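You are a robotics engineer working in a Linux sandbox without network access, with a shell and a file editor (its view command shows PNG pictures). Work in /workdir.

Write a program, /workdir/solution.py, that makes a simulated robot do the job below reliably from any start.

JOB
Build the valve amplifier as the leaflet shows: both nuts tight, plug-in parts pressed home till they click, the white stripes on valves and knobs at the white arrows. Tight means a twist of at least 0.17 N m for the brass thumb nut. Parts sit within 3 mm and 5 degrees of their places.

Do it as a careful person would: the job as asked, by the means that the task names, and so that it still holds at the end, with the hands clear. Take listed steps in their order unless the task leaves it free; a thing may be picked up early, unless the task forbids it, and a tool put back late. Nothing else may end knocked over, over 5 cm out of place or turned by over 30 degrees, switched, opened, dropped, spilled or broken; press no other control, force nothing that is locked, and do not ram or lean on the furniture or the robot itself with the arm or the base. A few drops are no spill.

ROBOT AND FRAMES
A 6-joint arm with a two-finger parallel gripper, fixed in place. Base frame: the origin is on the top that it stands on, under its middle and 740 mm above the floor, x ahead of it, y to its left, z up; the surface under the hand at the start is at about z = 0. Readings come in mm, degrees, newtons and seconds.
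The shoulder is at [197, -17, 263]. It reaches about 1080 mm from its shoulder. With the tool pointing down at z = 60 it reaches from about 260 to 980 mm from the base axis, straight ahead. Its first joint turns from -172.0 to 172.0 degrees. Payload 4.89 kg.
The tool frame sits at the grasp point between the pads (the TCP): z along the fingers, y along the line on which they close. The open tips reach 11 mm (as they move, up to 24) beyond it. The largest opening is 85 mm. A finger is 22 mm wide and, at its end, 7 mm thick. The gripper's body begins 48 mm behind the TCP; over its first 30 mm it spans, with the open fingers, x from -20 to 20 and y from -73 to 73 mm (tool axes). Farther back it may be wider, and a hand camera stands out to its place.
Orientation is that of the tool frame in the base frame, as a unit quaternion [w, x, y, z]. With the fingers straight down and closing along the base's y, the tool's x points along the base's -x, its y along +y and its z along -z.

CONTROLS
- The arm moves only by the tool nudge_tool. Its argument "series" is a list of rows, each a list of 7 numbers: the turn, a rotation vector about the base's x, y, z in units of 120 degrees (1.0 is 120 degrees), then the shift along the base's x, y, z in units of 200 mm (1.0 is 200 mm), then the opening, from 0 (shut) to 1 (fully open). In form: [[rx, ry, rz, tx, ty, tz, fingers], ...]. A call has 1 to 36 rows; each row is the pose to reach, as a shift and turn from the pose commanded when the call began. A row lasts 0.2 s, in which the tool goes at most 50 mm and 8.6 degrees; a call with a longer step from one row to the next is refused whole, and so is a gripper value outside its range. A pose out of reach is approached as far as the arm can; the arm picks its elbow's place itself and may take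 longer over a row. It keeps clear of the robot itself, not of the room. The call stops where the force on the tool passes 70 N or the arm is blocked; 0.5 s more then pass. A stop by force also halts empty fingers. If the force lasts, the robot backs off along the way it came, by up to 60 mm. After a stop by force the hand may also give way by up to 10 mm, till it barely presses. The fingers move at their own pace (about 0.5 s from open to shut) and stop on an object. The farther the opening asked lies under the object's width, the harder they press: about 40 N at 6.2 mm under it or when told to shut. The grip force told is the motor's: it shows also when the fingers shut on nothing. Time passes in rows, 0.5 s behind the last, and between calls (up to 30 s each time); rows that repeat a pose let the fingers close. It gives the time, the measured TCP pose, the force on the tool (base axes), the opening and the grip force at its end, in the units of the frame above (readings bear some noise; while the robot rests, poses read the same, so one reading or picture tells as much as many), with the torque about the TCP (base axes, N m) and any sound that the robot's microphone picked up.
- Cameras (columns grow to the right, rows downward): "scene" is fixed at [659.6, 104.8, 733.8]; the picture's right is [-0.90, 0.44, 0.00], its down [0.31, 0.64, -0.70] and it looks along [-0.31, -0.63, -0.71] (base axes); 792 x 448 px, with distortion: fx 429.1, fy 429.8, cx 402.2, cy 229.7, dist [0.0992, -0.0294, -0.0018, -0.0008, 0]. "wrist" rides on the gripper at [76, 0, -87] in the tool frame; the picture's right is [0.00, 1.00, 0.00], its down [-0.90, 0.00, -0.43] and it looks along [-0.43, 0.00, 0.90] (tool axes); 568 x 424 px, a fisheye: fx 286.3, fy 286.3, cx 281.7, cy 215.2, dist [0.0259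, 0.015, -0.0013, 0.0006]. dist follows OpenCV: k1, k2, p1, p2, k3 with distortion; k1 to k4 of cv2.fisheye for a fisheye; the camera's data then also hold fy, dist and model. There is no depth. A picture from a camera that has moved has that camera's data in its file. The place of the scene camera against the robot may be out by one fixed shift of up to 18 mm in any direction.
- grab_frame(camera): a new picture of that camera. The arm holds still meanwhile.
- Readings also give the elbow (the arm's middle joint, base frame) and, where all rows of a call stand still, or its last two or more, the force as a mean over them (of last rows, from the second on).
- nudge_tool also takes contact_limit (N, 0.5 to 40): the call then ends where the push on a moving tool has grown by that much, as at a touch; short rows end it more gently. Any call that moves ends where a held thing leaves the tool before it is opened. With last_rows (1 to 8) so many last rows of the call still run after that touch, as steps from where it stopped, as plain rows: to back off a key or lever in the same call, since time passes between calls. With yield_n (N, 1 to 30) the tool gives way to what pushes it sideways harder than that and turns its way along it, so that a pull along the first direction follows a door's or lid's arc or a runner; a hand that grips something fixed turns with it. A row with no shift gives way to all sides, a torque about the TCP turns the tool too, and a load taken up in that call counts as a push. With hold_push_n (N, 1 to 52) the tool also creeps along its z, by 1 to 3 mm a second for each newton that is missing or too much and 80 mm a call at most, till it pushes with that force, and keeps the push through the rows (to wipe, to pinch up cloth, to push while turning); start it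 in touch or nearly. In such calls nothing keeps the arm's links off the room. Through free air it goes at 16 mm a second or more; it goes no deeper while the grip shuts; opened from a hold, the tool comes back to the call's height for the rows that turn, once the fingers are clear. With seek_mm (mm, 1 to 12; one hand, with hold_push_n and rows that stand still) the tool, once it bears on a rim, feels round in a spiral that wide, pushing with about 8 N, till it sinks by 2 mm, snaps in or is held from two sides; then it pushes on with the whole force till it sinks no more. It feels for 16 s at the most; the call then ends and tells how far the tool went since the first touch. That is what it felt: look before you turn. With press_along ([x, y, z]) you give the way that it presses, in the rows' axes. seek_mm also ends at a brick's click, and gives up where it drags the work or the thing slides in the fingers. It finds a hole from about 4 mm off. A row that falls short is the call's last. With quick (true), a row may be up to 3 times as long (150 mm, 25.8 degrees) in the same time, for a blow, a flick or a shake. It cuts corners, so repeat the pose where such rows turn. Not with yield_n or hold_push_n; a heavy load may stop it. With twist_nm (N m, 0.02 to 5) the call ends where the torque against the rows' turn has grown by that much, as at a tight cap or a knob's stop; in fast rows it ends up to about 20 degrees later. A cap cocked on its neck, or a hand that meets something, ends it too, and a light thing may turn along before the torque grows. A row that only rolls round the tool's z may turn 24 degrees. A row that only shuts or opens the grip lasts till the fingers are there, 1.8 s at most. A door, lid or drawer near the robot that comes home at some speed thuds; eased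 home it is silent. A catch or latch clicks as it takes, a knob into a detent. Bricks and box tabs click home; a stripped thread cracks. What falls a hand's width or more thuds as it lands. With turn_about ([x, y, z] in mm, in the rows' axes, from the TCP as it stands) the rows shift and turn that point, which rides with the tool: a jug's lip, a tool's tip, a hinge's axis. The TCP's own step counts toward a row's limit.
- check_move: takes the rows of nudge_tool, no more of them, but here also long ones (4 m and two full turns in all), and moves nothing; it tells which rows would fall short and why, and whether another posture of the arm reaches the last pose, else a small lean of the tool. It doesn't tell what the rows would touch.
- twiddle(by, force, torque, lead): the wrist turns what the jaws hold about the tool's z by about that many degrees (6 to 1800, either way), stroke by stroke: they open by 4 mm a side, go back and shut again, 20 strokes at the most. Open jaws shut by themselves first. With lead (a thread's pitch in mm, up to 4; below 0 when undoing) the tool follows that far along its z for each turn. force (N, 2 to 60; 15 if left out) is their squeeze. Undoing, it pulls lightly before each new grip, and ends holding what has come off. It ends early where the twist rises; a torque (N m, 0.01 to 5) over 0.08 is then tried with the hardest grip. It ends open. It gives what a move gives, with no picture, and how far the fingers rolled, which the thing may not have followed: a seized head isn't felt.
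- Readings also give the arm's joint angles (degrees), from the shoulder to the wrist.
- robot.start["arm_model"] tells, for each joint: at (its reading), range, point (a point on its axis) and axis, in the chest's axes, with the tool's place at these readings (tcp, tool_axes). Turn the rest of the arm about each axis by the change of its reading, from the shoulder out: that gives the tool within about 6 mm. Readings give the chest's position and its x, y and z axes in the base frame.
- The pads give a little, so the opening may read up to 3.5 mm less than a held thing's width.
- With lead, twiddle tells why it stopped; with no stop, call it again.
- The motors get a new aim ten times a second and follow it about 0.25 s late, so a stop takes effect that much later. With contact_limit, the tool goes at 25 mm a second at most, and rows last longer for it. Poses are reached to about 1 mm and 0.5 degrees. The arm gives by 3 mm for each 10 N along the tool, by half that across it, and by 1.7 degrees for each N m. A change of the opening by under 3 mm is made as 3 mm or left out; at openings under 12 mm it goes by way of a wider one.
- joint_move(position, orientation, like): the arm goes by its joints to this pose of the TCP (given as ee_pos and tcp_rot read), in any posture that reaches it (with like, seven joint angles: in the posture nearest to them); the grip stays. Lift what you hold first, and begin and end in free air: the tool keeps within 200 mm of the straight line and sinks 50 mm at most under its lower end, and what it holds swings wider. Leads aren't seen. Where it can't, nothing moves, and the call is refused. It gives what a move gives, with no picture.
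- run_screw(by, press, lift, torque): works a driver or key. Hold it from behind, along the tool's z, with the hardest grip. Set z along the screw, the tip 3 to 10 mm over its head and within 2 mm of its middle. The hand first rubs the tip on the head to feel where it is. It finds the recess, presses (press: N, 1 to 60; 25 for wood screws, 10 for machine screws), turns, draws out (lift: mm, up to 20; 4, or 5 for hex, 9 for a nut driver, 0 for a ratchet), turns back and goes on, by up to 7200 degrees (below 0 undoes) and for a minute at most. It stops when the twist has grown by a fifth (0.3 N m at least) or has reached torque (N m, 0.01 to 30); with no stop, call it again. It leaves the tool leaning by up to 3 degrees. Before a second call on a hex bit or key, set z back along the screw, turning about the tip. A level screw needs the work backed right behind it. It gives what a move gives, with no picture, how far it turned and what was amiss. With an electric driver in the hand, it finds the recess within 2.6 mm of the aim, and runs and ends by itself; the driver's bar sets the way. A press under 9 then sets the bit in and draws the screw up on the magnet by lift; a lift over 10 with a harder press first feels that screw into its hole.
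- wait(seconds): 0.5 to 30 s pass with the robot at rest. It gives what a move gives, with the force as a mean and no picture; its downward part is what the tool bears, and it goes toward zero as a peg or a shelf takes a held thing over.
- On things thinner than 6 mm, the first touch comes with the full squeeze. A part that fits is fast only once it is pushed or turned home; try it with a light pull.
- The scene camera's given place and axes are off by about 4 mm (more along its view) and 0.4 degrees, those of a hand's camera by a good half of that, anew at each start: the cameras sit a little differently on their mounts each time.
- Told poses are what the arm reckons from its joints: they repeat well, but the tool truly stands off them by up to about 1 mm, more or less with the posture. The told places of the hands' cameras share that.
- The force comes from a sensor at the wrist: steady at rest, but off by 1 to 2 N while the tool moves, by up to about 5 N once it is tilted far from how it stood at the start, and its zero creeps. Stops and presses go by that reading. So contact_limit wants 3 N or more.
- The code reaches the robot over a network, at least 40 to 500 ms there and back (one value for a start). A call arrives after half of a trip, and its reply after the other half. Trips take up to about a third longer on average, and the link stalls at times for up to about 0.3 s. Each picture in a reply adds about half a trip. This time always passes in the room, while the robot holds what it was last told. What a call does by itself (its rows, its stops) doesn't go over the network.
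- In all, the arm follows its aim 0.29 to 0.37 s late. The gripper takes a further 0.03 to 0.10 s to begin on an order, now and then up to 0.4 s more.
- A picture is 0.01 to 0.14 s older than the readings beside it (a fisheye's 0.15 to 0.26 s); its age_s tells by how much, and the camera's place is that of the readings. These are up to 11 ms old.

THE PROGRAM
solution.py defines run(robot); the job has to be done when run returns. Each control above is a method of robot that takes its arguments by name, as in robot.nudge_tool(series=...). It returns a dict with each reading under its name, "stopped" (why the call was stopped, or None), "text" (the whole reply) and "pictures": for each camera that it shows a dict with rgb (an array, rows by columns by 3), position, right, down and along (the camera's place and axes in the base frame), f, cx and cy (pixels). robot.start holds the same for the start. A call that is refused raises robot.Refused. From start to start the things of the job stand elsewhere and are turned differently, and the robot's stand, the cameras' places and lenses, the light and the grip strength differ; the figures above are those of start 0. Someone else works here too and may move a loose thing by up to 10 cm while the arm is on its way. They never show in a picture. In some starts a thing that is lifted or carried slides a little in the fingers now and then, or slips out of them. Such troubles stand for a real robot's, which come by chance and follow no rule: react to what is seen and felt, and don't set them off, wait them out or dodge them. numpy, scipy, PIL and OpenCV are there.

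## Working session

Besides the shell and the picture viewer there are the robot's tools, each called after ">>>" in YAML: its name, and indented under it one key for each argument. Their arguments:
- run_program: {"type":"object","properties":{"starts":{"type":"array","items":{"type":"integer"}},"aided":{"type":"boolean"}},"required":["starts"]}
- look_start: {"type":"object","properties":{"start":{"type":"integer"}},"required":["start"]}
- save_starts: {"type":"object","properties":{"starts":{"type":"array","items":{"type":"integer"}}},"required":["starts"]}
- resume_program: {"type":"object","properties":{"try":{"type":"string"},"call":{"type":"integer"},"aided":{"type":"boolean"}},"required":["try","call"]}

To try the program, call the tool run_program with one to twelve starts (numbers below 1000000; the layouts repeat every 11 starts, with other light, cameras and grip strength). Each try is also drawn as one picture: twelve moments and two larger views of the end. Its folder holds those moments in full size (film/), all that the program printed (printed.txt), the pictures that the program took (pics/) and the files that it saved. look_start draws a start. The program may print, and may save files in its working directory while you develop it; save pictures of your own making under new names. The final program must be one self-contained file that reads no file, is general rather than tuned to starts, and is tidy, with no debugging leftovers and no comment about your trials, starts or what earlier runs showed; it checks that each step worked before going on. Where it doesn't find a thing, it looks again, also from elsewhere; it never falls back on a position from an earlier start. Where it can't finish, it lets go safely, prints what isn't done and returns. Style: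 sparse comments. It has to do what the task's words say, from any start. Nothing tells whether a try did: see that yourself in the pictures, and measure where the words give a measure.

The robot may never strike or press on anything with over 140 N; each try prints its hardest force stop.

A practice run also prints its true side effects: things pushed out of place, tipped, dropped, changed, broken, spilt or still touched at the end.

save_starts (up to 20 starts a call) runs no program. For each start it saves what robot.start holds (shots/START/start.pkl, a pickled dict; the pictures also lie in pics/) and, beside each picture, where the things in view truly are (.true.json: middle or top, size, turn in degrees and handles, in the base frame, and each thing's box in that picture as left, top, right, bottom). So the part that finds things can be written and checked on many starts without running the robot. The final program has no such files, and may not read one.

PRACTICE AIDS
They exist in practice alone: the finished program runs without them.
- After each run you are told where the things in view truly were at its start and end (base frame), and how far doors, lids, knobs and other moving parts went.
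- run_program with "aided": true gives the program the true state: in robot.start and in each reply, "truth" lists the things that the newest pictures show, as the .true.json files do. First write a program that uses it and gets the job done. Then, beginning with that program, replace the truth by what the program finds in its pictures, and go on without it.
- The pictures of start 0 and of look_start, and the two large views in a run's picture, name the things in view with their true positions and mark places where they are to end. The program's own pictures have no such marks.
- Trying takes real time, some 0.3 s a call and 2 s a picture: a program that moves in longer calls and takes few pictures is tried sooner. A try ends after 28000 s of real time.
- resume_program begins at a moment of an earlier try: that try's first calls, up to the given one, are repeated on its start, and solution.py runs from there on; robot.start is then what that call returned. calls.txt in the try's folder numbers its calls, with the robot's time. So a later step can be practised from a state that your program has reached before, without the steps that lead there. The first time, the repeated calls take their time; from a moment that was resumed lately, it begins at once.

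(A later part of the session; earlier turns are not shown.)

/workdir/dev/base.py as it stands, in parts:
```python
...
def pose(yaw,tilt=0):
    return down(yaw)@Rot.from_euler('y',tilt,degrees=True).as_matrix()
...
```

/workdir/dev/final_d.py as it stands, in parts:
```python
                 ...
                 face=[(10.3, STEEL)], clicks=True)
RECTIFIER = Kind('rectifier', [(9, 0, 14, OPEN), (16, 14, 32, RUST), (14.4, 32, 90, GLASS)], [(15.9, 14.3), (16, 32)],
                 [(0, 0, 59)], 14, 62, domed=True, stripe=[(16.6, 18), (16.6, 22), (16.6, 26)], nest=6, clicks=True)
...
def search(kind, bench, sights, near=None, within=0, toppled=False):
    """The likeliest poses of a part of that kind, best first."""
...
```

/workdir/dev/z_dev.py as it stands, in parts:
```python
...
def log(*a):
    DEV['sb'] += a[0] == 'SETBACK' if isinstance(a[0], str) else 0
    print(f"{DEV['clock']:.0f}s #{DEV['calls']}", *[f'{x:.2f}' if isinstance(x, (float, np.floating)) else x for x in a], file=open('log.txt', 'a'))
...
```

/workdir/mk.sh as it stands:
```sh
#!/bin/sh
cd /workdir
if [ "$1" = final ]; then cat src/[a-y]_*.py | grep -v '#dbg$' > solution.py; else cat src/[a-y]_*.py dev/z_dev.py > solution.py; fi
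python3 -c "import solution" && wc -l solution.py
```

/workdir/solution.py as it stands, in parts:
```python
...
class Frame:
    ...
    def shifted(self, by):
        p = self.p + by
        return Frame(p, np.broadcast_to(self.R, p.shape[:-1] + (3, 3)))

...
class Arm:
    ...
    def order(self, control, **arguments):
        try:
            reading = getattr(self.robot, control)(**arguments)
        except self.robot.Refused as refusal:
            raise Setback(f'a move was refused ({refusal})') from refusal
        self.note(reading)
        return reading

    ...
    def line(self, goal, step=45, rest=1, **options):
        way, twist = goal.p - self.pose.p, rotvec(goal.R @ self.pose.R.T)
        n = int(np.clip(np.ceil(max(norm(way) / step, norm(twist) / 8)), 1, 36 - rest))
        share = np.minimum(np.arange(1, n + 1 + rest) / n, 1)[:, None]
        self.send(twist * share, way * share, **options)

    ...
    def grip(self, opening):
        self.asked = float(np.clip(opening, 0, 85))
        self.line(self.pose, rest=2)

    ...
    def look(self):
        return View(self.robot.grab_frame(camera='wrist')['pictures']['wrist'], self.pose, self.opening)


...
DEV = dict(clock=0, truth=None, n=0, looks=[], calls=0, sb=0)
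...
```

>>> run_program:
  starts: [403,408,404,402,409,406]
  aided: true

```text
start 403: the program ran to its end; ended at 480 s after 190 calls; force stops 0; side effects: none; picture: runs/037_start403/film.png
truly, at the start (base frame, mm): amplifier chassis middle [627.0, 142.0, 52.0], turned 124.0 degrees; ring transformer middle [331.0, 151.0, 14.0], turned -92.0 degrees; clamp plate middle [341.0, -25.0, 6.0], turned -138.0 degrees; ring transformer middle [470.0, -106.0, 14.0], turned -99.0 degrees; clamp plate middle [381.0, -197.0, 6.0], turned -131.0 degrees; red damper ring middle [492.0, 331.0, 6.0], turned -169.0 degrees; red damper ring middle [979.0, 216.0, 6.0], turned 19.0 degrees; brass thumb nut middle [472.0, -10.0, 7.0], turned -21.0 degrees; brass thumb nut middle [380.0, 40.0, 7.0], turned -83.0 degrees; power valve middle [637.0, 374.0, 52.0], turned 45.0 degrees; driver valve middle [685.0, 326.0, 42.0], turned 45.0 degrees; blue capacitor middle [384.0, -89.0, 23.0], turned 48.0 degrees; black knob middle [871.0, 280.0, 9.0], turned 45.0 degrees; power valve middle [687.0, 423.0, 52.0], turned 45.0 degrees; driver valve middle [736.0, 319.0, 29.0], turned 35.0 degrees; blue capacitor middle [478.0, 52.0, 23.0], turned -143.0 degrees
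truly, at the end (base frame, mm): amplifier chassis middle [627.0, 142.0, 52.0], turned 124.0 degrees; ring transformer middle [331.0, 151.0, 14.0], turned -92.0 degrees; ring transformer middle [470.0, -106.0, 14.0], turned -99.0 degrees; clamp plate middle [381.0, -197.0, 6.0], turned -131.0 degrees; red damper ring middle [492.0, 331.0, 6.0], turned -169.0 degrees; red damper ring middle [979.0, 216.0, 6.0], turned 19.0 degrees; brass thumb nut middle [472.0, -10.0, 7.0], turned -21.0 degrees; brass thumb nut middle [380.0, 40.0, 7.0], turned -83.0 degrees; power valve middle [466.0, 642.0, 46.0], turned 135.0 degrees; driver valve middle [685.0, 326.0, 42.0], turned 45.0 degrees; blue capacitor middle [384.0, -89.0, 23.0], turned 48.0 degrees; black knob middle [871.0, 280.0, 9.0], turned 45.0 degrees; power valve middle [687.0, 423.0, 52.0], turned 45.0 degrees; driver valve middle [736.0, 319.0, 29.0], turned 35.0 degrees; blue capacitor middle [478.0, 52.0, 23.0], turned -143.0 degrees; black knob middle [854.0, 330.0, 9.0], turned -65.0 degrees

start 408: the program ran to its end; ended at 458 s after 205 calls; force stops 0; side effects: none; picture: runs/037_start408/film.png
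truly, at the start (base frame, mm): amplifier chassis middle [285.0, -550.0, 52.0], turned 90.0 degrees; ring transformer middle [562.0, -703.0, 14.0], turned 51.0 degrees; clamp plate middle [506.0, -573.0, 6.0], turned 48.0 degrees; ring transformer middle [308.0, -912.0, 14.0], turned 147.0 degrees; clamp plate middle [225.0, -905.0, 6.0], turned 90.0 degrees; red damper ring middle [439.0, -263.0, 6.0], turned 149.0 degrees; red damper ring middle [365.0, -157.0, 6.0], turned -92.0 degrees; brass thumb nut middle [413.0, -630.0, 7.0], turned -6.0 degrees; brass thumb nut middle [372.0, -840.0, 7.0], turned 49.0 degrees; power valve middle [132.0, -257.0, 46.0], turned -15.0 degrees; driver valve middle [307.0, -327.0, 42.0], turned 89.0 degrees; blue capacitor middle [457.0, -752.0, 23.0], turned 161.0 degrees; black knob middle [543.0, -297.0, 9.0], turned -134.0 degrees; power valve middle [240.0, -257.0, 52.0], turned 89.0 degrees; driver valve middle [348.0, -254.0, 29.0], turned 29.0 degrees; blue capacitor middle [168.0, -785.0, 23.0], turned -125.0 degrees
truly, at the end (base frame, mm): amplifier chassis middle [285.0, -550.0, 52.0], turned 90.0 degrees; ring transformer middle [562.0, -703.0, 14.0], turned 51.0 degrees; clamp plate middle [506.0, -573.0, 6.0], turned 48.0 degrees; ring transformer middle [308.0, -912.0, 14.0], turned 147.0 degrees; clamp plate middle [225.0, -905.0, 6.0], turned 90.0 degrees; red damper ring middle [439.0, -263.0, 6.0], turned 149.0 degrees; red damper ring middle [365.0, -157.0, 6.0], turned -92.0 degrees; brass thumb nut middle [413.0, -630.0, 7.0], turned -6.0 degrees; brass thumb nut middle [372.0, -840.0, 7.0], turned 49.0 degrees; power valve middle [482.0, -448.0, 46.0], turned 75.0 degrees; driver valve middle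 [307.0, -327.0, 42.0], turned 89.0 degrees; blue capacitor middle [457.0, -752.0, 23.0], turned 161.0 degrees; black knob middle [543.0, -297.0, 9.0], turned -134.0 degrees; power valve middle [240.0, -257.0, 52.0], turned 89.0 degrees; driver valve middle [348.0, -254.0, 29.0], turned 29.0 degrees; blue capacitor middle [168.0, -785.0, 23.0], turned -125.0 degrees

start 404: the program ran to its end; ended at 507 s after 220 calls; force stops 0; side effects: none; picture: runs/037_start404/film.png
truly, at the start (base frame, mm): amplifier chassis middle [411.0, -522.0, 52.0], turned 176.0 degrees; ring transformer middle [174.0, -725.0, 14.0], turned -34.0 degrees; clamp plate middle [155.0, -534.0, 6.0], turned 180.0 degrees; ring transformer middle [510.0, -752.0, 14.0], turned -177.0 degrees; clamp plate middle [306.0, -734.0, 6.0], turned 143.0 degrees; red damper ring middle [502.0, -257.0, 6.0], turned 80.0 degrees; red damper ring middle [372.0, -353.0, 6.0], turned -48.0 degrees; brass thumb nut middle [342.0, -667.0, 7.0], turned 52.0 degrees; brass thumb nut middle [422.0, -718.0, 7.0], turned 176.0 degrees; power valve middle [71.0, -258.0, 15.0], turned 95.0 degrees; driver valve middle [340.0, -377.0, 29.0], turned -152.0 degrees; blue capacitor middle [199.0, -972.0, 23.0], turned -159.0 degrees; black knob middle [410.0, -246.0, 9.0], turned 114.0 degrees; power valve middle [181.0, -202.0, 52.0], turned 85.0 degrees; driver valve middle [249.0, -208.0, 42.0], turned 85.0 degrees; blue capacitor middle [312.0, -863.0, 23.0], turned 158.0 degrees
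truly, at the end (base frame, mm): amplifier chassis middle [411.0, -522.0, 52.0], turned 176.0 degrees; ring transformer middle [174.0, -725.0, 14.0], turned -34.0 degrees; clamp plate middle [155.0, -534.0, 6.0], turned 180.0 degrees; ring transformer middle [510.0, -752.0, 14.0], turned -177.0 degrees; clamp plate middle [306.0, -734.0, 6.0], turned 143.0 degrees; red damper ring middle [502.0, -257.0, 6.0], turned 80.0 degrees; red damper ring middle [372.0, -353.0, 6.0], turned -48.0 degrees; brass thumb nut middle [342.0, -667.0, 7.0], turned 52.0 degrees; brass thumb nut middle [422.0, -718.0, 7.0], turned 176.0 degrees; power valve middle [471.0, -343.0, 46.0], turned 131.0 degrees; driver valve middle [340.0, -377.0, 29.0], turned -152.0 degrees; blue capacitor middle [199.0, -972.0, 23.0], turned -159.0 degrees; black knob middle [410.0, -246.0, 9.0], turned 114.0 degrees; power valve middle [181.0, -202.0, 52.0], turned 85.0 degrees; driver valve middle [249.0, -208.0, 42.0], turned 85.0 degrees; blue capacitor middle [312.0, -863.0, 23.0], turned 158.0 degrees

start 402: the program ran to its end; ended at 481 s after 214 calls; force stops 0; side effects: none; picture: runs/037_start402/film.png
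truly, at the start (base frame, mm): amplifier chassis middle [243.0, -557.0, 52.0], turned 91.0 degrees; ring transformer middle [218.0, -786.0, 14.0], turned 160.0 degrees; clamp plate middle [98.0, -947.0, 6.0], turned -151.0 degrees; ring transformer middle [123.0, -770.0, 14.0], turned 138.0 degrees; clamp plate middle [457.0, -892.0, 6.0], turned 69.0 degrees; red damper ring middle [318.0, -117.0, 6.0], turned 139.0 degrees; red damper ring middle [199.0, -130.0, 6.0], turned 91.0 degrees; brass thumb nut middle [499.0, -711.0, 7.0], turned 38.0 degrees; brass thumb nut middle [317.0, -860.0, 7.0], turned 39.0 degrees; power valve middle [145.0, -341.0, 52.0], turned 85.0 degrees; driver valve middle [278.0, -323.0, 10.0], turned 92.0 degrees; blue capacitor middle [382.0, -606.0, 23.0], turned 24.0 degrees; black knob middle [359.0, -307.0, 9.0], turned 118.0 degrees; power valve middle [151.0, -272.0, 52.0], turned 85.0 degrees; driver valve middle [218.0, -277.0, 42.0], turned 85.0 degrees; blue capacitor middle [205.0, -924.0, 23.0], turned -153.0 degrees
truly, at the end (base frame, mm): amplifier chassis middle [243.0, -557.0, 52.0], turned 91.0 degrees; ring transformer middle [218.0, -786.0, 14.0], turned 160.0 degrees; clamp plate middle [98.0, -947.0, 6.0], turned -151.0 degrees; ring transformer middle [123.0, -770.0, 14.0], turned 138.0 degrees; clamp plate middle [457.0, -892.0, 6.0], turned 69.0 degrees; red damper ring middle [318.0, -117.0, 6.0], turned 139.0 degrees; red damper ring middle [199.0, -130.0, 6.0], turned 91.0 degrees; brass thumb nut middle [499.0, -711.0, 7.0], turned 38.0 degrees; brass thumb nut middle [317.0, -860.0, 7.0], turned 39.0 degrees; power valve middle [61.0, -457.0, 46.0], turned -63.0 degrees; driver valve middle [278.0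, -323.0, 10.0], turned 92.0 degrees; blue capacitor middle [382.0, -606.0, 23.0], turned 24.0 degrees; black knob middle [359.0, -307.0, 9.0], turned 118.0 degrees; power valve middle [151.0, -272.0, 52.0], turned 85.0 degrees; driver valve middle [218.0, -277.0, 42.0], turned 85.0 degrees; blue capacitor middle [205.0, -924.0, 23.0], turned -153.0 degrees

start 409: the program ran to its end; ended at 454 s after 192 calls; force stops 0; side effects: none; picture: runs/037_start409/film.png
truly, at the start (base frame, mm): amplifier chassis middle [548.0, 317.0, 52.0], turned 176.0 degrees; ring transformer middle [938.0, 165.0, 14.0], turned 171.0 degrees; clamp plate middle [453.0, 478.0, 6.0], turned -9.0 degrees; ring transformer middle [572.0, 149.0, 14.0], turned -79.0 degrees; clamp plate middle [1051.0, 278.0, 6.0], turned -148.0 degrees; red damper ring middle [441.0, 125.0, 6.0], turned 144.0 degrees; red damper ring middle [359.0, 517.0, 6.0], turned -161.0 degrees; brass thumb nut middle [693.0, 483.0, 7.0], turned 163.0 degrees; brass thumb nut middle [834.0, 318.0, 7.0], turned 155.0 degrees; power valve middle [334.0, 268.0, 52.0], turned 178.0 degrees; driver valve middle [337.0, 396.0, 10.0], turned 179.0 degrees; blue capacitor middle [891.0, 332.0, 23.0], turned 84.0 degrees; black knob middle [137.0, 360.0, 9.0], turned -81.0 degrees; power valve middle [347.0, 117.0, 46.0], turned 78.0 degrees; driver valve middle [266.0, 338.0, 42.0], turned 178.0 degrees; blue capacitor middle [684.0, 164.0, 23.0], turned 113.0 degrees
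truly, at the end (base frame, mm): amplifier chassis middle [548.0, 317.0, 52.0], turned 176.0 degrees; ring transformer middle [938.0, 165.0, 14.0], turned 171.0 degrees; clamp plate middle [453.0, 478.0, 6.0], turned -9.0 degrees; ring transformer middle [572.0, 149.0, 14.0], turned -79.0 degrees; clamp plate middle [1051.0, 278.0, 6.0], turned -148.0 degrees; red damper ring middle [441.0, 125.0, 6.0], turned 144.0 degrees; red damper ring middle [359.0, 517.0, 6.0], turned -161.0 degrees; brass thumb nut middle [693.0, 483.0, 7.0], turned 163.0 degrees; brass thumb nut middle [834.0, 318.0, 7.0], turned 155.0 degrees; power valve middle [334.0, 268.0, 52.0], turned 178.0 degrees; driver valve middle [337.0, 396.0, 10.0], turned 179.0 degrees; blue capacitor middle [891.0, 332.0, 23.0], turned 84.0 degrees; black knob middle [137.0, 360.0, 9.0], turned -81.0 degrees; power valve middle [67.0, 476.0, 46.0], turned -71.0 degrees; driver valve middle [266.0, 338.0, 42.0], turned 178.0 degrees; blue capacitor middle [684.0, 164.0, 23.0], turned 113.0 degrees

start 406: the program ran to its end; ended at 491 s after 197 calls; force stops 0; side effects: none; picture: runs/037_start406/film.png
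truly, at the start (base frame, mm): amplifier chassis middle [284.0, -520.0, 52.0], turned -176.0 degrees; ring transformer middle [393.0, -699.0, 14.0], turned -1.0 degrees; clamp plate middle [231.0, -861.0, 6.0], turned 122.0 degrees; ring transformer middle [183.0, -694.0, 14.0], turned 106.0 degrees; clamp plate middle [210.0, -970.0, 6.0], turned 13.0 degrees; red damper ring middle [430.0, -214.0, 6.0], turned 178.0 degrees; red damper ring middle [381.0, -293.0, 6.0], turned -107.0 degrees; brass thumb nut middle [517.0, -680.0, 7.0], turned -73.0 degrees; brass thumb nut middle [426.0, -901.0, 7.0], turned 34.0 degrees; power valve middle [215.0, -395.0, 37.0], turned 42.0 degrees; driver valve middle [304.0, -334.0, 42.0], turned 90.0 degrees; blue capacitor middle [269.0, -697.0, 23.0], turned 134.0 degrees; black knob middle [453.0, -356.0, 9.0], turned 109.0 degrees; power valve middle [101.0, -359.0, 46.0], turned -77.0 degrees; driver valve middle [303.0, -264.0, 42.0], turned 90.0 degrees; blue capacitor middle [491.0, -744.0, 23.0], turned -80.0 degrees
truly, at the end (base frame, mm): amplifier chassis middle [284.0, -520.0, 52.0], turned -176.0 degrees; ring transformer middle [393.0, -699.0, 14.0], turned -1.0 degrees; clamp plate middle [231.0, -861.0, 6.0], turned 122.0 degrees; ring transformer middle [183.0, -694.0, 14.0], turned 106.0 degrees; clamp plate middle [210.0, -970.0, 6.0], turned 13.0 degrees; red damper ring middle [430.0, -214.0, 6.0], turned 178.0 degrees; red damper ring middle [381.0, -293.0, 6.0], turned -107.0 degrees; brass thumb nut middle [517.0, -680.0, 7.0], turned -73.0 degrees; brass thumb nut middle [426.0, -901.0, 7.0], turned 34.0 degrees; power valve middle [215.0, -395.0, 37.0], turned 41.0 degrees; driver valve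 middle [304.0, -334.0, 42.0], turned 90.0 degrees; blue capacitor middle [269.0, -697.0, 23.0], turned 134.0 degrees; black knob middle [453.0, -356.0, 9.0], turned 109.0 degrees; power valve middle [125.0, -822.0, 46.0], turned 134.0 degrees; driver valve middle [304.0, -264.0, 42.0], turned 90.0 degrees; blue capacitor middle [491.0, -744.0, 23.0], turned -80.0 degrees
```

```bash
cd /workdir; cp dev/final_d.py solution.py; for d in runs/037_*; do echo $d; grep "===" $d/log.txt | sed 's/.*=== //; s/power valve/P/; s/rectifier/R/; s/upright //' | tr '\n' ';'; echo; done
```

```text
runs/037_start402
FOUND R False stripe None calls 6;TURN False 125;FOUND R False stripe None calls 16;TURN False -167;FOUND R True stripe 114 calls 10;TURN False -150;FOUND P True stripe -4 calls 4;TURN False 150;FOUND P True stripe None calls 15;TURN False -150;FOUND P True stripe -3 calls 4;TURN False -150;
runs/037_start403
FOUND R False stripe None calls 6;TURN False -113;FOUND R True stripe 29 calls 9;TURN False 150;FOUND R True stripe -179 calls 4;TURN False 150;FOUND P True stripe -46 calls 4;TURN False 150;FOUND P True stripe 104 calls 7;TURN False 150;FOUND P True stripe -105 calls 4;TURN False 150;
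runs/037_start404
FOUND R False stripe None calls 6;TURN False 30;FOUND R True stripe -83 calls 8;TURN False -150;FOUND R True stripe 128 calls 10;TURN False -150;FOUND P False stripe None calls 7;TURN False 133;FOUND P False stripe None calls 6;TURN False -105;FOUND P False stripe None calls 16;TURN False 110;
runs/037_start406
FOUND R True stripe -3 calls 5;TURN False 150;FOUND R True stripe 150 calls 10;TURN False 150;FOUND R True stripe -61 calls 5;TURN False 150;FOUND P True stripe None calls 13;TURN False 150;FOUND P True stripe -18 calls 4;TURN False -150;FOUND P True stripe -167 calls 6;TURN False -150;
runs/037_start408
FOUND R True stripe 0 calls 5;TURN False 150;FOUND R False stripe None calls 9;TURN False -122;FOUND R True stripe None calls 14;TURN False -150;FOUND P True stripe -103 calls 4;TURN False 150;FOUND P True stripe 46 calls 4;TURN False 150;FOUND P True stripe -165 calls 13;TURN False 150;
runs/037_start409
FOUND R False stripe None calls 7;TURN False -106;FOUND R True stripe -170 calls 5;TURN False -150;FOUND R True stripe 43 calls 7;TURN False -150;FOUND P True stripe -12 calls 5;TURN False 150;FOUND P True stripe 138 calls 4;TURN False -150;FOUND P True stripe -10 calls 6;TURN False -150;
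```

```bash
cd /workdir; grep -v "rival\|busy" runs/037_start408/log.txt | sed -n '/=== FOUND/,$p' | head -42 | cut -c1-250; echo ------; grep -v "rival\|busy" runs/037_start404/log.txt | sed -n '/=== FOUND power/,$p' | head -48 | cut -c1-250
```

```text
110s #48 === FOUND rectifier upright True stripe 0 calls 5
110s #48 plan False 5.08 [120.    22.     1.    42.     0.     2.51] 13 [ 481.52 -448.81    0.  ] [-72.05   8.56 145.4  132.39  94.48 -11.19] [ -53.88   36.63  115.57  170.28  102.76 -145.92]
110s #49 === TURN False 150
121s #53 shown 0.88
121s #53 near <recti [ 239.8 -184.8   58.2] s3.3> [0.36 1.01 0.  ] 3.84 0.43
132s #59 grip 30.70 [-0.5  0.3  0.5] [-0.52 -0.44  0.35] 36.50
146s #64 hold <recti [ 481.2 -449.    70.2] s3.3> change [-0.25  0.45  0.  ] None
150s #65 set down 0.00 [ 0.1  0.  -1.4]
164s #72 study <recti [ 470.9 -405.7   16.1] s2.0 ax[ 0.07  0.99 -0.11]> [2.8, 1.3]
169s #74 study <recti [ 477.8 -391.7   15.7] s4.9 ax[-0.05  1.   -0.01]> [4.4, 4.8]
177s #77 study <recti [ 478.2 -391.7   16.1] s4.8 ax[-0.03  1.   -0.01]> [4.4, 4.7, 4.3]
177s #77 === FOUND rectifier upright False stripe None calls 9
177s #77 plan False 4.63 [180.    52.     5.    42.     0.     3.47] 13 [ -58.48 -748.81    0.  ] [-46.22  46.42 124.29 201.13 114.47  35.2 ] [-95.11  69.12  45.2   86.01 135.63 -53.  ]
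177s #78 === TURN False -122
188s #81 shown 1.00
188s #81 near <recti [ 478.5 -391.3   16.1] s4.8 ax[-0.03  1.   -0.01]> [0.33 0.41 0.  ] 4.27 0.58
199s #87 grip 30.70 [-0.6  0.2 -2.3] [-0.47  0.83  0.71] 37.00
213s #92 hold <recti [ -58.7 -748.8   70.5] s4.8> change [-0.63  0.31 -0.  ] None
216s #93 set down 0.94 [ 0.  -0.2  1.8]
232s #101 study <recti [ -59.7 -748.8   52.2] s3.0> [3.1, 2.8]
232s #101 stripe None
234s #103 study <recti [ -59.7 -748.6   52.2] s2.9> [3.0, 2.8, 2.6]
234s #103 stripe None
239s #105 study <recti [ -59.7 -748.7   52.2] s3.1> [3.0, 2.8, 2.6, 3.6]
239s #105 stripe None
242s #107 study <recti [ -59.7 -748.8   52.2] s3.2> [3.1, 2.8, 2.6, 3.6, 3.1]
242s #107 stripe None
249s #110 study <recti [ -59.6 -748.7   52.2] s3.2> [3.0, 2.8, 2.6, 3.6, 3.0, 3.1]
249s #110 stripe None
249s #110 === FOUND rectifier upright True stripe None calls 14
249s #110 plan False 4.43 [150.    12.    -1.    72.     0.     2.93] 13 [  21.52 -808.81    0.  ] [-105.11   50.64   69.22  116.74  101.59  -74.79] [-106.15   55.22   60.1   111.94   78.48   73.51]
249s #111 === TURN False -150
255s #114 shown 1.00
255s #114 near <recti [ -59.2 -748.7   52.2] s3.2> [ 0.37 -0.06  0.  ] 3.10 0.48
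265s #120 grip 30.70 [0.1 0.3 0.6] [ 0.04 -0.5   0.44] 36.70
281s #126 hold <recti [  21.7 -808.9   70.7] s3.2> change [-0.24  0.32 -0.  ] None
284s #127 set down 0.10 [0.2 0.2 0.2]
296s #134 study <power [ 130.3 -256.    46.2] s4.6 T[ 1.7 -1.  -0.1] y-105> [4.5, 4.3]
296s #134 stripe -102.70
296s #134 === FOUND power valve upright True stripe -103 calls 4
296s #134 plan False 3.84 [75.   22.    1.   36.    0.    2.52] 13 [ 481.52 -448.81    0.  ] [-104.96   10.96  145.89  134.85   89.99    0.03] [-50.14  39.38 103.55 145.   111.91 -95.54]
296s #135 === TURN False 150
------
309s #132 === FOUND power valve upright False stripe None calls 7
309s #132 plan False 25.54 [157.5  102.     2.    48.    90.    23.55] 13 [ 437.36 -376.52   16.  ] [-102.7    18.54  146.12  145.44  105.27 -105.04] [-60.27  32.21 118.86 147.87  78.43  74.41]
309s #133 check: would fall short: row 16 (row 16: the arm would meet the robot's body; short by 13.0 mm and 0.0 degrees; no clear posture reaches the last pose from here; it does with the tool turned by [10.0, 11.0, 
309s #133 plan False 26.11 [ -22.5  -110.      0.     48.     90.     24.02] 13 [ 437.36 -376.52   16.  ] [-96.8   20.19 145.7  146.65 111.15  80.27] [ -64.04   32.65  118.51  144.39   71.14 -110.17]
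309s #134 check: would fall short: row 7 (row 7: the arm would meet the robot's body; short by 16.0 mm and 0.0 degrees; no clear posture reaches the last pose from here; it does with the tool turned by [14.0, 3.0, -4.
309s #134 plan False 26.17 [-22.5  -92.    -4.    24.    90.    23.68] 13 [ 437.36 -376.52   16.  ] [-106.28   17.21  145.94  141.7    96.92   72.09] [ -57.91   32.41  118.86  150.83   88.05 -102.91]
309s #135 check: would fall short: row 8 (row 8: the arm would meet the robot's body; short by 13.0 mm and 0.0 degrees; no clear posture reaches the last pose from here; it does with the tool turned by [15.0, 1.0, 0.0
309s #135 plan False 27.58 [157.5  124.    -1.    51.    90.    25.48] 7 [ 437.36 -376.52   16.  ] [-87.58  25.08 144.57 147.51 121.87 -90.65] [-69.62  35.16 116.85 136.31  59.45  61.06]
309s #136 check: would fall short: row 16 (row 16: the arm would meet the robot's body; short by 27.0 mm and 0.0 degrees; no clear posture reaches the last pose from here; it does with the tool turned by [13.0, 4.0, -
309s #136 plan False 30.47 [ -22.5  -132.      4.     54.     90.     25.17] 13 [ 425.42 -331.95   16.  ] [-83.07  28.07 143.56 146.27 128.05  94.6 ] [-70.86  45.   138.77 210.58  56.37 -47.62]
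309s #137 check: would fall short: row 7 (row 7: the arm would meet the robot's body; short by 36.0 mm and 0.0 degrees; no clear posture reaches the last pose from here; it does with the tool turned by [11.0, 4.0, -9.
309s #137 plan False 35.42 [157.5  140.    -5.    54.    90.    27.21] 13 [ 437.36 -376.52   16.  ] [-78.53  31.65 142.18 143.56 133.87 -79.15] [-74.61  39.55 113.08 122.14  48.24  48.52]
309s #138 check: would fall short: row 17 (row 17: the arm would meet the robot's body; short by 49.0 mm and 0.0 degrees; no clear posture reaches the last pose from here; it does with the tool turned by [20.0, 10.0, 
309s #138 plan False 36.11 [157.5   82.     2.    15.    90.    24.08] 13 [ 437.36 -376.52   16.  ] [-112.25   16.56  145.64  137.56   89.89 -113.23] [-53.86  33.05 118.48 152.77  97.9   81.05]
309s #139 check: would fall short: row 12, 13, 14, 15, 16 (row 12: the arm would meet the robot's body; short by 5.0 mm and 11.0 degrees; no clear posture reaches the last pose from here; it does with the tool turned 
309s #139 plan False 37.20 [-30.   -92.    -2.    45.    90.    27.45] 7 [ 437.36 -376.52   16.  ] [-107.74   20.49  140.29  132.33   99.88   71.53] [ -55.63   32.2   118.68  150.51   88.03 -100.63]
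309s #140 === TURN False 133
328s #143 shown 1.00
328s #143 near <power [  69.4 -257.2   14.9] s5.2 ax[-1.   -0.04 -0.04] T[ 1.6 -0.8  0.1] y5 t92> [-0.2   0.45  0.  ] 4.97 0.40
338s #149 grip 28.10 [ 1.9 -0.5  1.8] [-0.11  0.71  0.09] 43.80
355s #155 hold <power [ 469.7 -344.1   33.7] s5.2 ax[ 0.7   0.71 -0.  ] T[0.3 0.1 0.3] y-135 t90> change [-0.07 -0.03  0.  ] None
359s #156 set down 0.10 [0.8 0.4 1.7]
372s #163 study <power [ 469.2 -344.    15.1] s4.8 ax[ 0.72  0.69 -0.06] T[ 0.8 -0.  -0.1] y-135 t92> [4.7, 4.5]
378s #165 study <power [ 469.  -343.8   15.6] s4.8 ax[ 0.71  0.7  -0.06] T[ 1.  -0.2 -0.6] y-135 t92> [4.5, 4.6, 4.7]
378s #165 === FOUND power valve upright False stripe None calls 6
378s #165 plan False 4.88 [180.    52.     5.    39.     0.     3.54] 13 [ 469.99 -343.89    0.  ] [-36.58  42.61 111.48 146.66 130.85 101.27] [-56.05  53.57  73.1   74.73  86.89   2.43]
378s #166 === TURN False -105
389s #169 shown 1.00
389s #169 near <power [ 468.1 -345.1   15.6] s4.8 ax[ 0.71  0.7  -0.06] T[ 1.9  1.1 -0.6] y-135 t92> [-0.9  -1.24  0.  ] 3.91 0.41
400s #175 grip 29.50 [ 1.5 -0.6  0.2] [-0.52  0.05 -0.08] 42.50
415s #180 hold <power [ 470.2 -343.7   64.1] s4.8 ax[-0.  0.  1.] T[-0.2  0.7 -1.1] y-74 t2> change [-0.01  0.13  0.  ] None
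418s #181 set down 1.11 [ 2.  -1.2  2. ]
434s #188 study <power [ 460.4 -382.2   17.6] s1.3 ax[ 0.42 -0.9   0.1 ] T[  4.6 -14.8  -2.6] y-221 t91> [1.2, 1.4]
446s #194 hunt [ 469.99 -343.89   46.15] <power [ 463.7 -398.2   15.8] s4.8 ax[ 0.75 -0.67  0.  ] T[ 1.3  1.2 -0.8] y-221 t91>
454s #198 study <power [ 464.  -397.8   15.7] s4.6 ax[ 0.74 -0.67 -0.  ] T[ 1.   0.8 -0.7] y-221 t91> [5.1, 3.8]
459s #200 study <power [ 463.9 -397.8   15.1] s5.1 ax[ 0.74 -0.68 -0.02] T[ 1.1  0.8 -0.1] y-221 t91> [5.1, 4.1, 5.4]
459s #200 === FOUND power valve upright False stripe None calls 16
459s #200 plan False 10.63 [-22.5  -52.     3.    15.     0.     8.86] 13 [ 469.99 -343.89    0.  ] [-48.5   50.14  82.05  92.17 111.48   9.49] [-32.17  46.23 107.4  137.77 140.21 110.29]
459s #201 === TURN False 110
469s #204 shown 1.00
469s #204 near <power [ 463.6 -397.4   15.1] s5.1 ax[ 0.74 -0.68 -0.02] T[ 1.4  0.4 -0.1] y-221 t91> [-0.26  0.39  0.  ] 4.37 0.45
480s #210 grip 31.70 [ 2.1 -0.6  0.8] [0.59 0.42 0.14] 43.40
494s #215 hold <power [ 470.1 -343.9   63.9] s5.1 T[0.9 0.9 1.1] y42 t1> change [0.12 0.2  0.  ] None
498s #216 set down -1.39 [ 2.  -0.6  1.3]
506s #220 END cpu 61.23
```

```bash
cd /workdir; cat > /tmp/l3.py <<'EOF'
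import glob,re,collections
stat=collections.defaultdict(lambda:[0,0])
for f in sorted(glob.glob('/workdir/runs/0[23]*/log.txt')):
    L=[l for l in open(f) if 'rival' not in l]
    plan=hold=None
    for i,l in enumerate(L):
        if ' plan ' in l: plan=l
        if ' hold <' in l: hold=l
        if ' set down ' in l and plan and hold:
            rows=[float(x) for x in re.findall(r'-?\d+\.\d*',re.search(r'\[(.*?)\]',plan).group(1))]
            kind=re.search(r'<(\w+)',hold).group(1)
            if rows[4]!=0 or 'plan False' not in plan: continue
            p=[float(x) for x in re.findall(r'-?\d+\.\d*',re.search(r'\[(.*?)\]',hold).group(1))]
            nxt=[m for m in L[i+1:i+6] if ' study <'+kind in m]
            if not nxt: continue
            q=[float(x) for x in re.findall(r'-?\d+\.\d*',re.search(r'\[(.*?)\]',nxt[0]).group(1))]
            d=((p[0]-q[0])**2+(p[1]-q[1])**2)**.5
            if d>90: continue
            fell='ax[' in nxt[0]
            stat[kind,abs(rows[1])][0]+=1; stat[kind,abs(rows[1])][1]+=fell
            if fell or d>3: print(f.split('/')[3],kind,rows[:4],'FELL' if fell else '',round(d,1),l.strip(),'|',re.findall(r' t\d+',hold))
print({k:v for k,v in sorted(stat.items()) if k[0] in('power','recti','drive','fuse','capac')})
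EOF
python3 /tmp/l3.py
```

```text
021_start19 recti [22.5, -32.0, 5.0, 33.0] FELL 38.8 848s #348 set down -0.07 [ 0.  -1.5  2.8] | []
021_start19 recti [180.0, 62.0, 7.0, 27.0]  6.8 906s #375 set down 0.09 [-0.3  0.7  3.7] | []
021_start19 recti [-7.5, -62.0, -5.0, 42.0] FELL 62.0 987s #412 set down -0.27 [-0.2  0.   4.2] | []
024_start31 recti [0.0, -42.0, -5.0, 39.0] FELL 40.5 975s #388 set down -0.47 [-1.5 -3.2 -1. ] | []
024_start31 recti [187.5, 72.0, 6.0, 45.0]  3.9 1058s #425 set down 0.51 [ 2.3 -3.7  0.9] | []
035_start401 recti [180.0, 52.0, 5.0, 42.0] FELL 30.7 364s #147 set down -0.44 [-0.3  1.3  0.9] | []
035_start402 recti [75.0, 0.0, -3.0, 45.0] FELL 41.1 1038s #499 set down 0.10 [-0.4 -0.6  0.5] | []
035_start405 recti [0.0, -42.0, -5.0, 39.0] FELL 6.9 818s #442 set down -8.59 [1.2 2.3 2.8] | []
035_start408 recti [285.0, -22.0, -1.0, 42.0]  4.5 909s #454 set down -0.20 [0.3 0.7 1.2] | []
037_start404 power [180.0, 52.0, 5.0, 39.0] FELL 39.7 418s #181 set down 1.11 [ 2.  -1.2  2. ] | [' t2']
037_start408 recti [120.0, 22.0, 1.0, 42.0] FELL 44.5 150s #65 set down 0.00 [ 0.1  0.  -1.4] | []
{('capac', 42.0): [3, 0], ('capac', 52.0): [2, 0], ('capac', 62.0): [1, 0], ('capac', 72.0): [1, 0], ('drive', 42.0): [2, 0], ('drive', 52.0): [2, 0], ('fuse', 32.0): [1, 0], ('fuse', 52.0): [6, 0], ('power', 0.0): [9, 0], ('power', 12.0): [1, 0], ('power', 22.0): [6, 0], ('power', 42.0): [3, 0], ('power', 52.0): [9, 1], ('recti', 0.0): [24, 1], ('recti', 12.0): [1, 0], ('recti', 22.0): [7, 1], ('recti', 32.0): [4, 1], ('recti', 42.0): [5, 2], ('recti', 52.0): [17, 1], ('recti', 62.0): [3, 1], ('recti', 72.0): [4, 0]}
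```

```bash
cd /workdir; cat > dev/x_rel.py <<'EOF'


def _run(robot):
    arm = Arm(robot); arm.asked = 0
    def snap(tag):
        v = arm.look(); s = robot.grab_frame(camera='scene')
        log('===', tag, arm.pose.p, arm.opening, arm.force, arm.heard, [(t['centre'], t['tilt']) for t in DEV['truth'] if 'power' in t['name']])
    snap('before')
    arm.grip(41.8); snap('opened')
    arm.order('wait', seconds=1); snap('waited')
    p0 = arm.pose
    for d in (25, 50, 75):
        arm.line(p0.shifted(-d * p0.axis), 12, rest=0); snap(f'back {d}')
    arm.line(arm.pose.shifted(60 * Z), 25); snap('up')
EOF
./mk.sh; cat dev/x_rel.py >> solution.py; sed -n 60,70p runs/037_start408/calls.txt
```

```text
2107 solution.py
60 133.5 s nudge_tool
61 135.6 s nudge_tool
62 140.6 s nudge_tool
63 146.1 s nudge_tool
64 146.2 s grab_frame
65 149.6 s nudge_tool
66 151.2 s nudge_tool
67 153.4 s nudge_tool
68 154.7 s nudge_tool
69 157.9 s nudge_tool
70 158.1 s grab_frame
```

>>> resume_program:
  try: "037_start408"
  call: 65
  aided: true

```text
start 408: the program ran to its end; ended at 162 s after 20 calls; force stops 0; side effects: none; picture: runs/038_start408/film.png
truly, at the start (base frame, mm): amplifier chassis middle [285.0, -550.0, 52.0], turned 90.0 degrees; ring transformer middle [562.0, -703.0, 14.0], turned 51.0 degrees; clamp plate middle [506.0, -573.0, 6.0], turned 48.0 degrees; ring transformer middle [308.0, -912.0, 14.0], turned 147.0 degrees; clamp plate middle [225.0, -905.0, 6.0], turned 90.0 degrees; red damper ring middle [439.0, -263.0, 6.0], turned 149.0 degrees; red damper ring middle [365.0, -157.0, 6.0], turned -92.0 degrees; brass thumb nut middle [413.0, -630.0, 7.0], turned -6.0 degrees; brass thumb nut middle [372.0, -840.0, 7.0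], turned 49.0 degrees; power valve middle [132.0, -257.0, 46.0], turned -15.0 degrees; driver valve middle [307.0, -327.0, 42.0], turned 89.0 degrees; blue capacitor middle [457.0, -752.0, 23.0], turned 161.0 degrees; black knob middle [543.0, -297.0, 9.0], turned -134.0 degrees; power valve middle [240.0, -257.0, 52.0], turned 89.0 degrees; driver valve middle [348.0, -254.0, 29.0], turned 29.0 degrees; blue capacitor middle [168.0, -785.0, 23.0], turned -125.0 degrees
truly, at the end (base frame, mm): amplifier chassis middle [285.0, -550.0, 52.0], turned 90.0 degrees; ring transformer middle [562.0, -703.0, 14.0], turned 51.0 degrees; clamp plate middle [506.0, -573.0, 6.0], turned 48.0 degrees; ring transformer middle [308.0, -912.0, 14.0], turned 147.0 degrees; clamp plate middle [225.0, -905.0, 6.0], turned 90.0 degrees; red damper ring middle [439.0, -263.0, 6.0], turned 149.0 degrees; red damper ring middle [365.0, -157.0, 6.0], turned -92.0 degrees; brass thumb nut middle [413.0, -630.0, 7.0], turned -6.0 degrees; brass thumb nut middle [372.0, -840.0, 7.0], turned 49.0 degrees; power valve middle [132.0, -257.0, 46.0], turned -15.0 degrees; driver valve middle [307.0, -327.0, 42.0], turned 89.0 degrees; blue capacitor middle [457.0, -752.0, 23.0], turned 161.0 degrees; black knob middle [543.0, -297.0, 9.0], turned -134.0 degrees; power valve middle [240.0, -257.0, 52.0], turned 89.0 degrees; driver valve middle [348.0, -254.0, 29.0], turned 29.0 degrees; blue capacitor middle [168.0, -785.0, 23.0], turned -125.0 degrees
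```

```bash
cd /workdir; cp dev/final_d.py solution.py; cut -c1-160 runs/038_start408/log.txt; python3 - <<'EOF'
import cv2,glob,numpy as np,os
fs=sorted(glob.glob('/workdir/runs/038_start408/pics/*_wrist.png'),key=lambda f:int(os.path.basename(f).split('_')[0]))[-7:]
print([os.path.basename(f) for f in fs])
ims=[cv2.imread(f)[100:424,130:440] for f in fs]; ims.append(0*ims[0])
cv2.imwrite('/tmp/w.png',cv2.resize(np.vstack([np.hstack(ims[:4]),np.hstack(ims[4:8])]),None,fx=1.3,fy=1.3))
EOF
```

```text
0s #2 === before [ 481.4 -441.4   64.1] 30.70 [ 0.1  0.  -1.4]  [([132.0, -257.0, 46.0], 0), ([240.0, -257.0, 52.0], 0)]
152s #5 === opened [ 481.4 -441.4   64.1] 41.60 [ 0.2  0.2 -1.9]  [([132.0, -257.0, 46.0], 0), ([240.0, -257.0, 52.0], 0)]
154s #8 === waited [ 481.4 -441.4   64.1] 41.60 [ 0.1  0.5 -1.8]  [([132.0, -257.0, 46.0], 0), ([240.0, -257.0, 52.0], 0)]
156s #11 === back 25 [ 481.7 -431.7   87.2] 41.60 [ 0.5  0.1 -2.2]  [([132.0, -257.0, 46.0], 0), ([240.0, -257.0, 52.0], 0)]
157s #14 === back 50 [ 481.2 -423.   110.3] 41.60 [-0.2  0.6 -1.9]  [([132.0, -257.0, 46.0], 0), ([240.0, -257.0, 52.0], 0)]
159s #17 === back 75 [ 481.4 -412.5  133.3] 41.60 [ 0.3  0.2 -1.8]  [([132.0, -257.0, 46.0], 0), ([240.0, -257.0, 52.0], 0)]
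161s #20 === up [ 481.4 -412.5  193.7] 41.60 [-0.2  0.5 -1.5]  [([132.0, -257.0, 46.0], 0), ([240.0, -257.0, 52.0], 0)]
161s #20 END cpu 0.64
['085_wrist.png', '088_wrist.png', '091_wrist.png', '094_wrist.png', '097_wrist.png', '100_wrist.png', '103_wrist.png']
```

View /tmp/w.png

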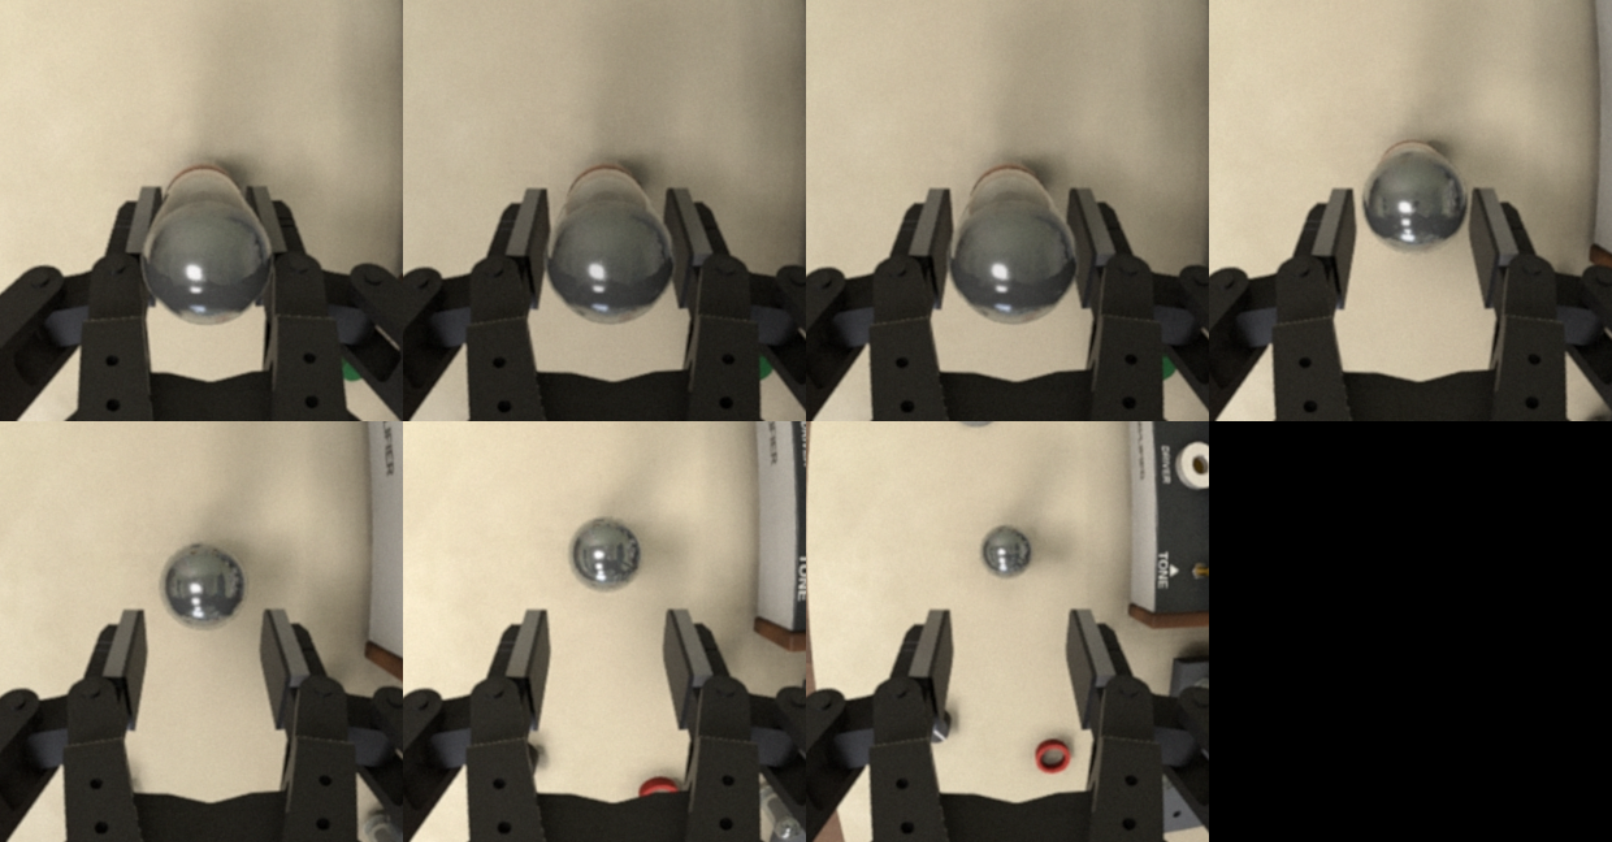

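```bash
cd /workdir; cat /tmp/s7.py; python3 /tmp/s7.py 037_start408 64 70 72 74
```

```text
exec(open('/workdir/dev/lib.py').read())
D=picviews(sys.argv[1]); ims=[]
for c in map(int,sys.argv[2:]):
    c=min(k for k in D if k>=c); ims.append(label((255*(fileview(D[c]).rgb/255)**0.7).astype(np.uint8),c))
ims+=[0*ims[0]]*(-len(ims)%3)
cv2.imwrite('/tmp/w.png',np.vstack([np.hstack(ims[i:i+3]) for i in range(0,len(ims),3)])[...,::-1])
```

View /tmp/w.png

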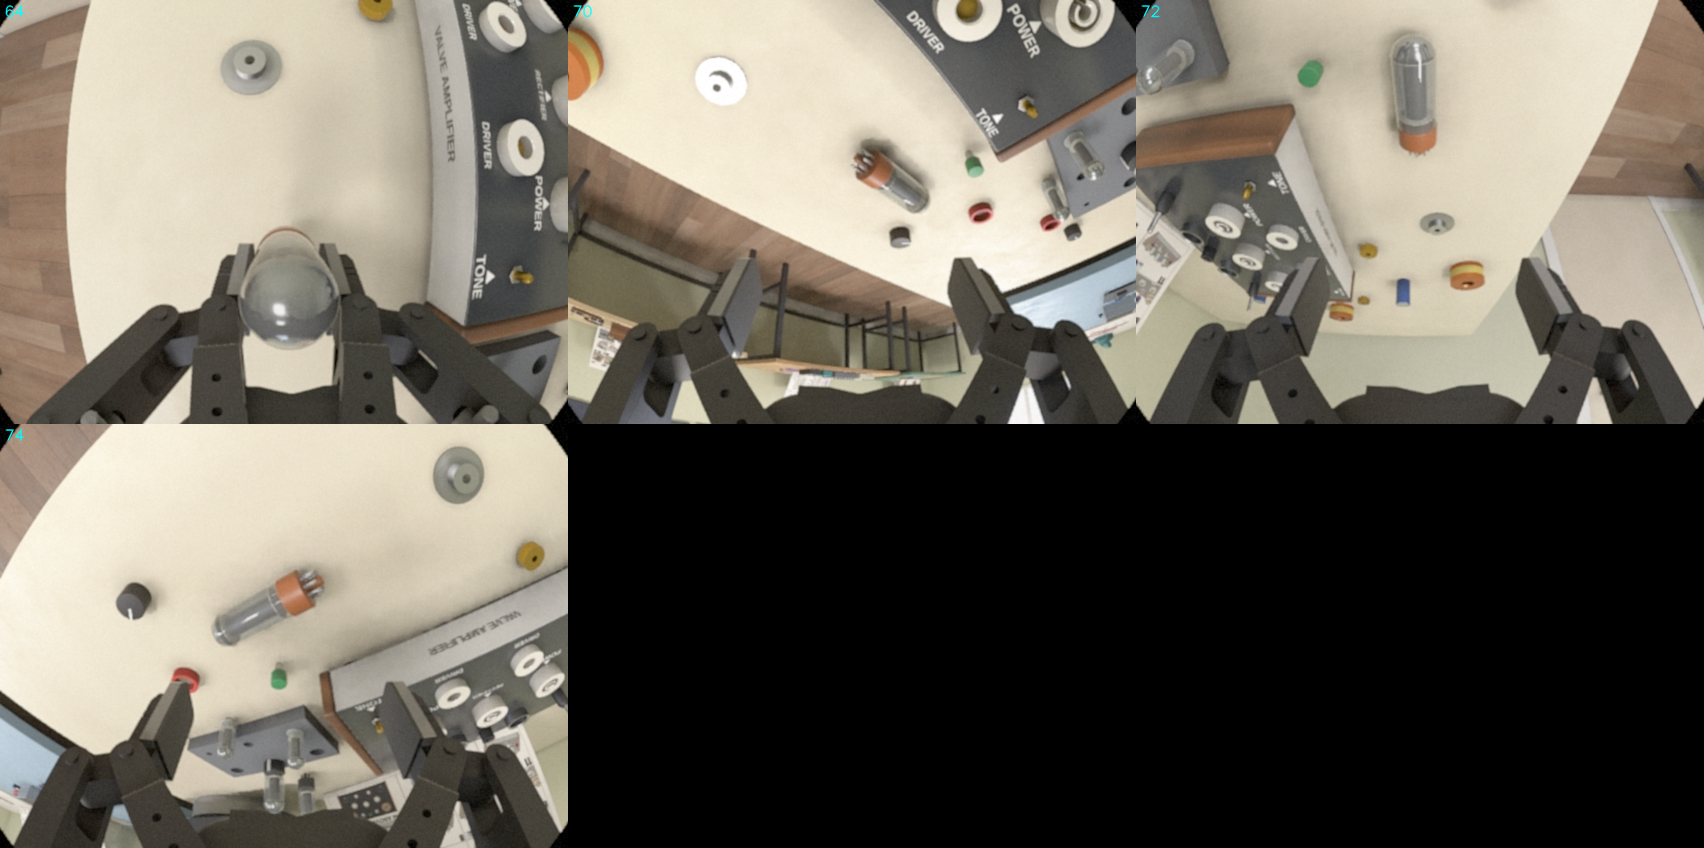

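```bash
cd /workdir; cat > dev/x_see.py <<'EOF'


def _run(robot):
    arm = Arm(robot)
    for k in range(3):
        v = arm.look()
        log('===', arm.pose.p, arm.opening, arm.force, arm.heard, [(t['centre'], t['tilt']) for t in DEV['truth'] if 'power' in t['name']])
        arm.order('wait', seconds=0.7)
EOF
./mk.sh; cat dev/x_see.py >> solution.py
```

```text
2107 solution.py
```

>>> resume_program:
  try: "037_start408"
  call: 67
  aided: true

```text
start 408: the program ran to its end; ended at 158 s after 6 calls; force stops 0; side effects: none; picture: runs/039_start408/film.png
truly, at the start (base frame, mm): amplifier chassis middle [285.0, -550.0, 52.0], turned 90.0 degrees; ring transformer middle [562.0, -703.0, 14.0], turned 51.0 degrees; clamp plate middle [506.0, -573.0, 6.0], turned 48.0 degrees; ring transformer middle [308.0, -912.0, 14.0], turned 147.0 degrees; clamp plate middle [225.0, -905.0, 6.0], turned 90.0 degrees; red damper ring middle [439.0, -263.0, 6.0], turned 149.0 degrees; red damper ring middle [365.0, -157.0, 6.0], turned -92.0 degrees; brass thumb nut middle [413.0, -630.0, 7.0], turned -6.0 degrees; brass thumb nut middle [372.0, -840.0, 7.0], turned 49.0 degrees; power valve middle [132.0, -257.0, 46.0], turned -15.0 degrees; driver valve middle [307.0, -327.0, 42.0], turned 89.0 degrees; blue capacitor middle [457.0, -752.0, 23.0], turned 161.0 degrees; black knob middle [543.0, -297.0, 9.0], turned -134.0 degrees; power valve middle [240.0, -257.0, 52.0], turned 89.0 degrees; driver valve middle [348.0, -254.0, 29.0], turned 29.0 degrees; blue capacitor middle [168.0, -785.0, 23.0], turned -125.0 degrees
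truly, at the end (base frame, mm): amplifier chassis middle [285.0, -550.0, 52.0], turned 90.0 degrees; ring transformer middle [562.0, -703.0, 14.0], turned 51.0 degrees; clamp plate middle [506.0, -573.0, 6.0], turned 48.0 degrees; ring transformer middle [308.0, -912.0, 14.0], turned 147.0 degrees; clamp plate middle [225.0, -905.0, 6.0], turned 90.0 degrees; red damper ring middle [439.0, -263.0, 6.0], turned 149.0 degrees; red damper ring middle [365.0, -157.0, 6.0], turned -92.0 degrees; brass thumb nut middle [413.0, -630.0, 7.0], turned -6.0 degrees; brass thumb nut middle [372.0, -840.0, 7.0], turned 49.0 degrees; power valve middle [132.0, -257.0, 46.0], turned -15.0 degrees; driver valve middle [307.0, -327.0, 42.0], turned 89.0 degrees; blue capacitor middle [457.0, -752.0, 23.0], turned 161.0 degrees; black knob middle [543.0, -297.0, 9.0], turned -134.0 degrees; power valve middle [240.0, -257.0, 52.0], turned 89.0 degrees; driver valve middle [348.0, -254.0, 29.0], turned 29.0 degrees; blue capacitor middle [168.0, -785.0, 23.0], turned -125.0 degrees
```

```bash
cd /workdir; cat > /tmp/s8.py <<'EOF'
import cv2,glob,numpy as np,os,sys
d=sorted(glob.glob('/workdir/runs/0*'))[-1]; n=int(sys.argv[1])
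fs=sorted(glob.glob(d+'/pics/*_wrist.png'),key=lambda f:int(os.path.basename(f).split('_')[0]))[-n:]
ims=[cv2.imread(f)[60:424,100:470] for f in fs]; ims+=[0*ims[0]]*(-len(ims)%4)
cv2.imwrite('/tmp/w.png',np.vstack([np.hstack(ims[i:i+4]) for i in range(0,len(ims),4)]))
os.system(f'cut -c1-170 {d}/log.txt')
EOF
python3 /tmp/s8.py 3
```

```text
0s #1 === [ 481.8 -413.   133.1] 41.60 [ 0.   0.1 -1.7]  [([132.0, -257.0, 46.0], 0), ([240.0, -257.0, 52.0], 0)]
155s #3 === [ 481.6 -413.1  132.7] 41.60 [-0.4 -0.3 -1.5]  [([132.0, -257.0, 46.0], 0), ([240.0, -257.0, 52.0], 0)]
156s #5 === [ 481.6 -413.1  132.7] 41.60 [-0.1  0.3 -1.8]  [([132.0, -257.0, 46.0], 0), ([240.0, -257.0, 52.0], 0)]
158s #6 END cpu 0.38
```

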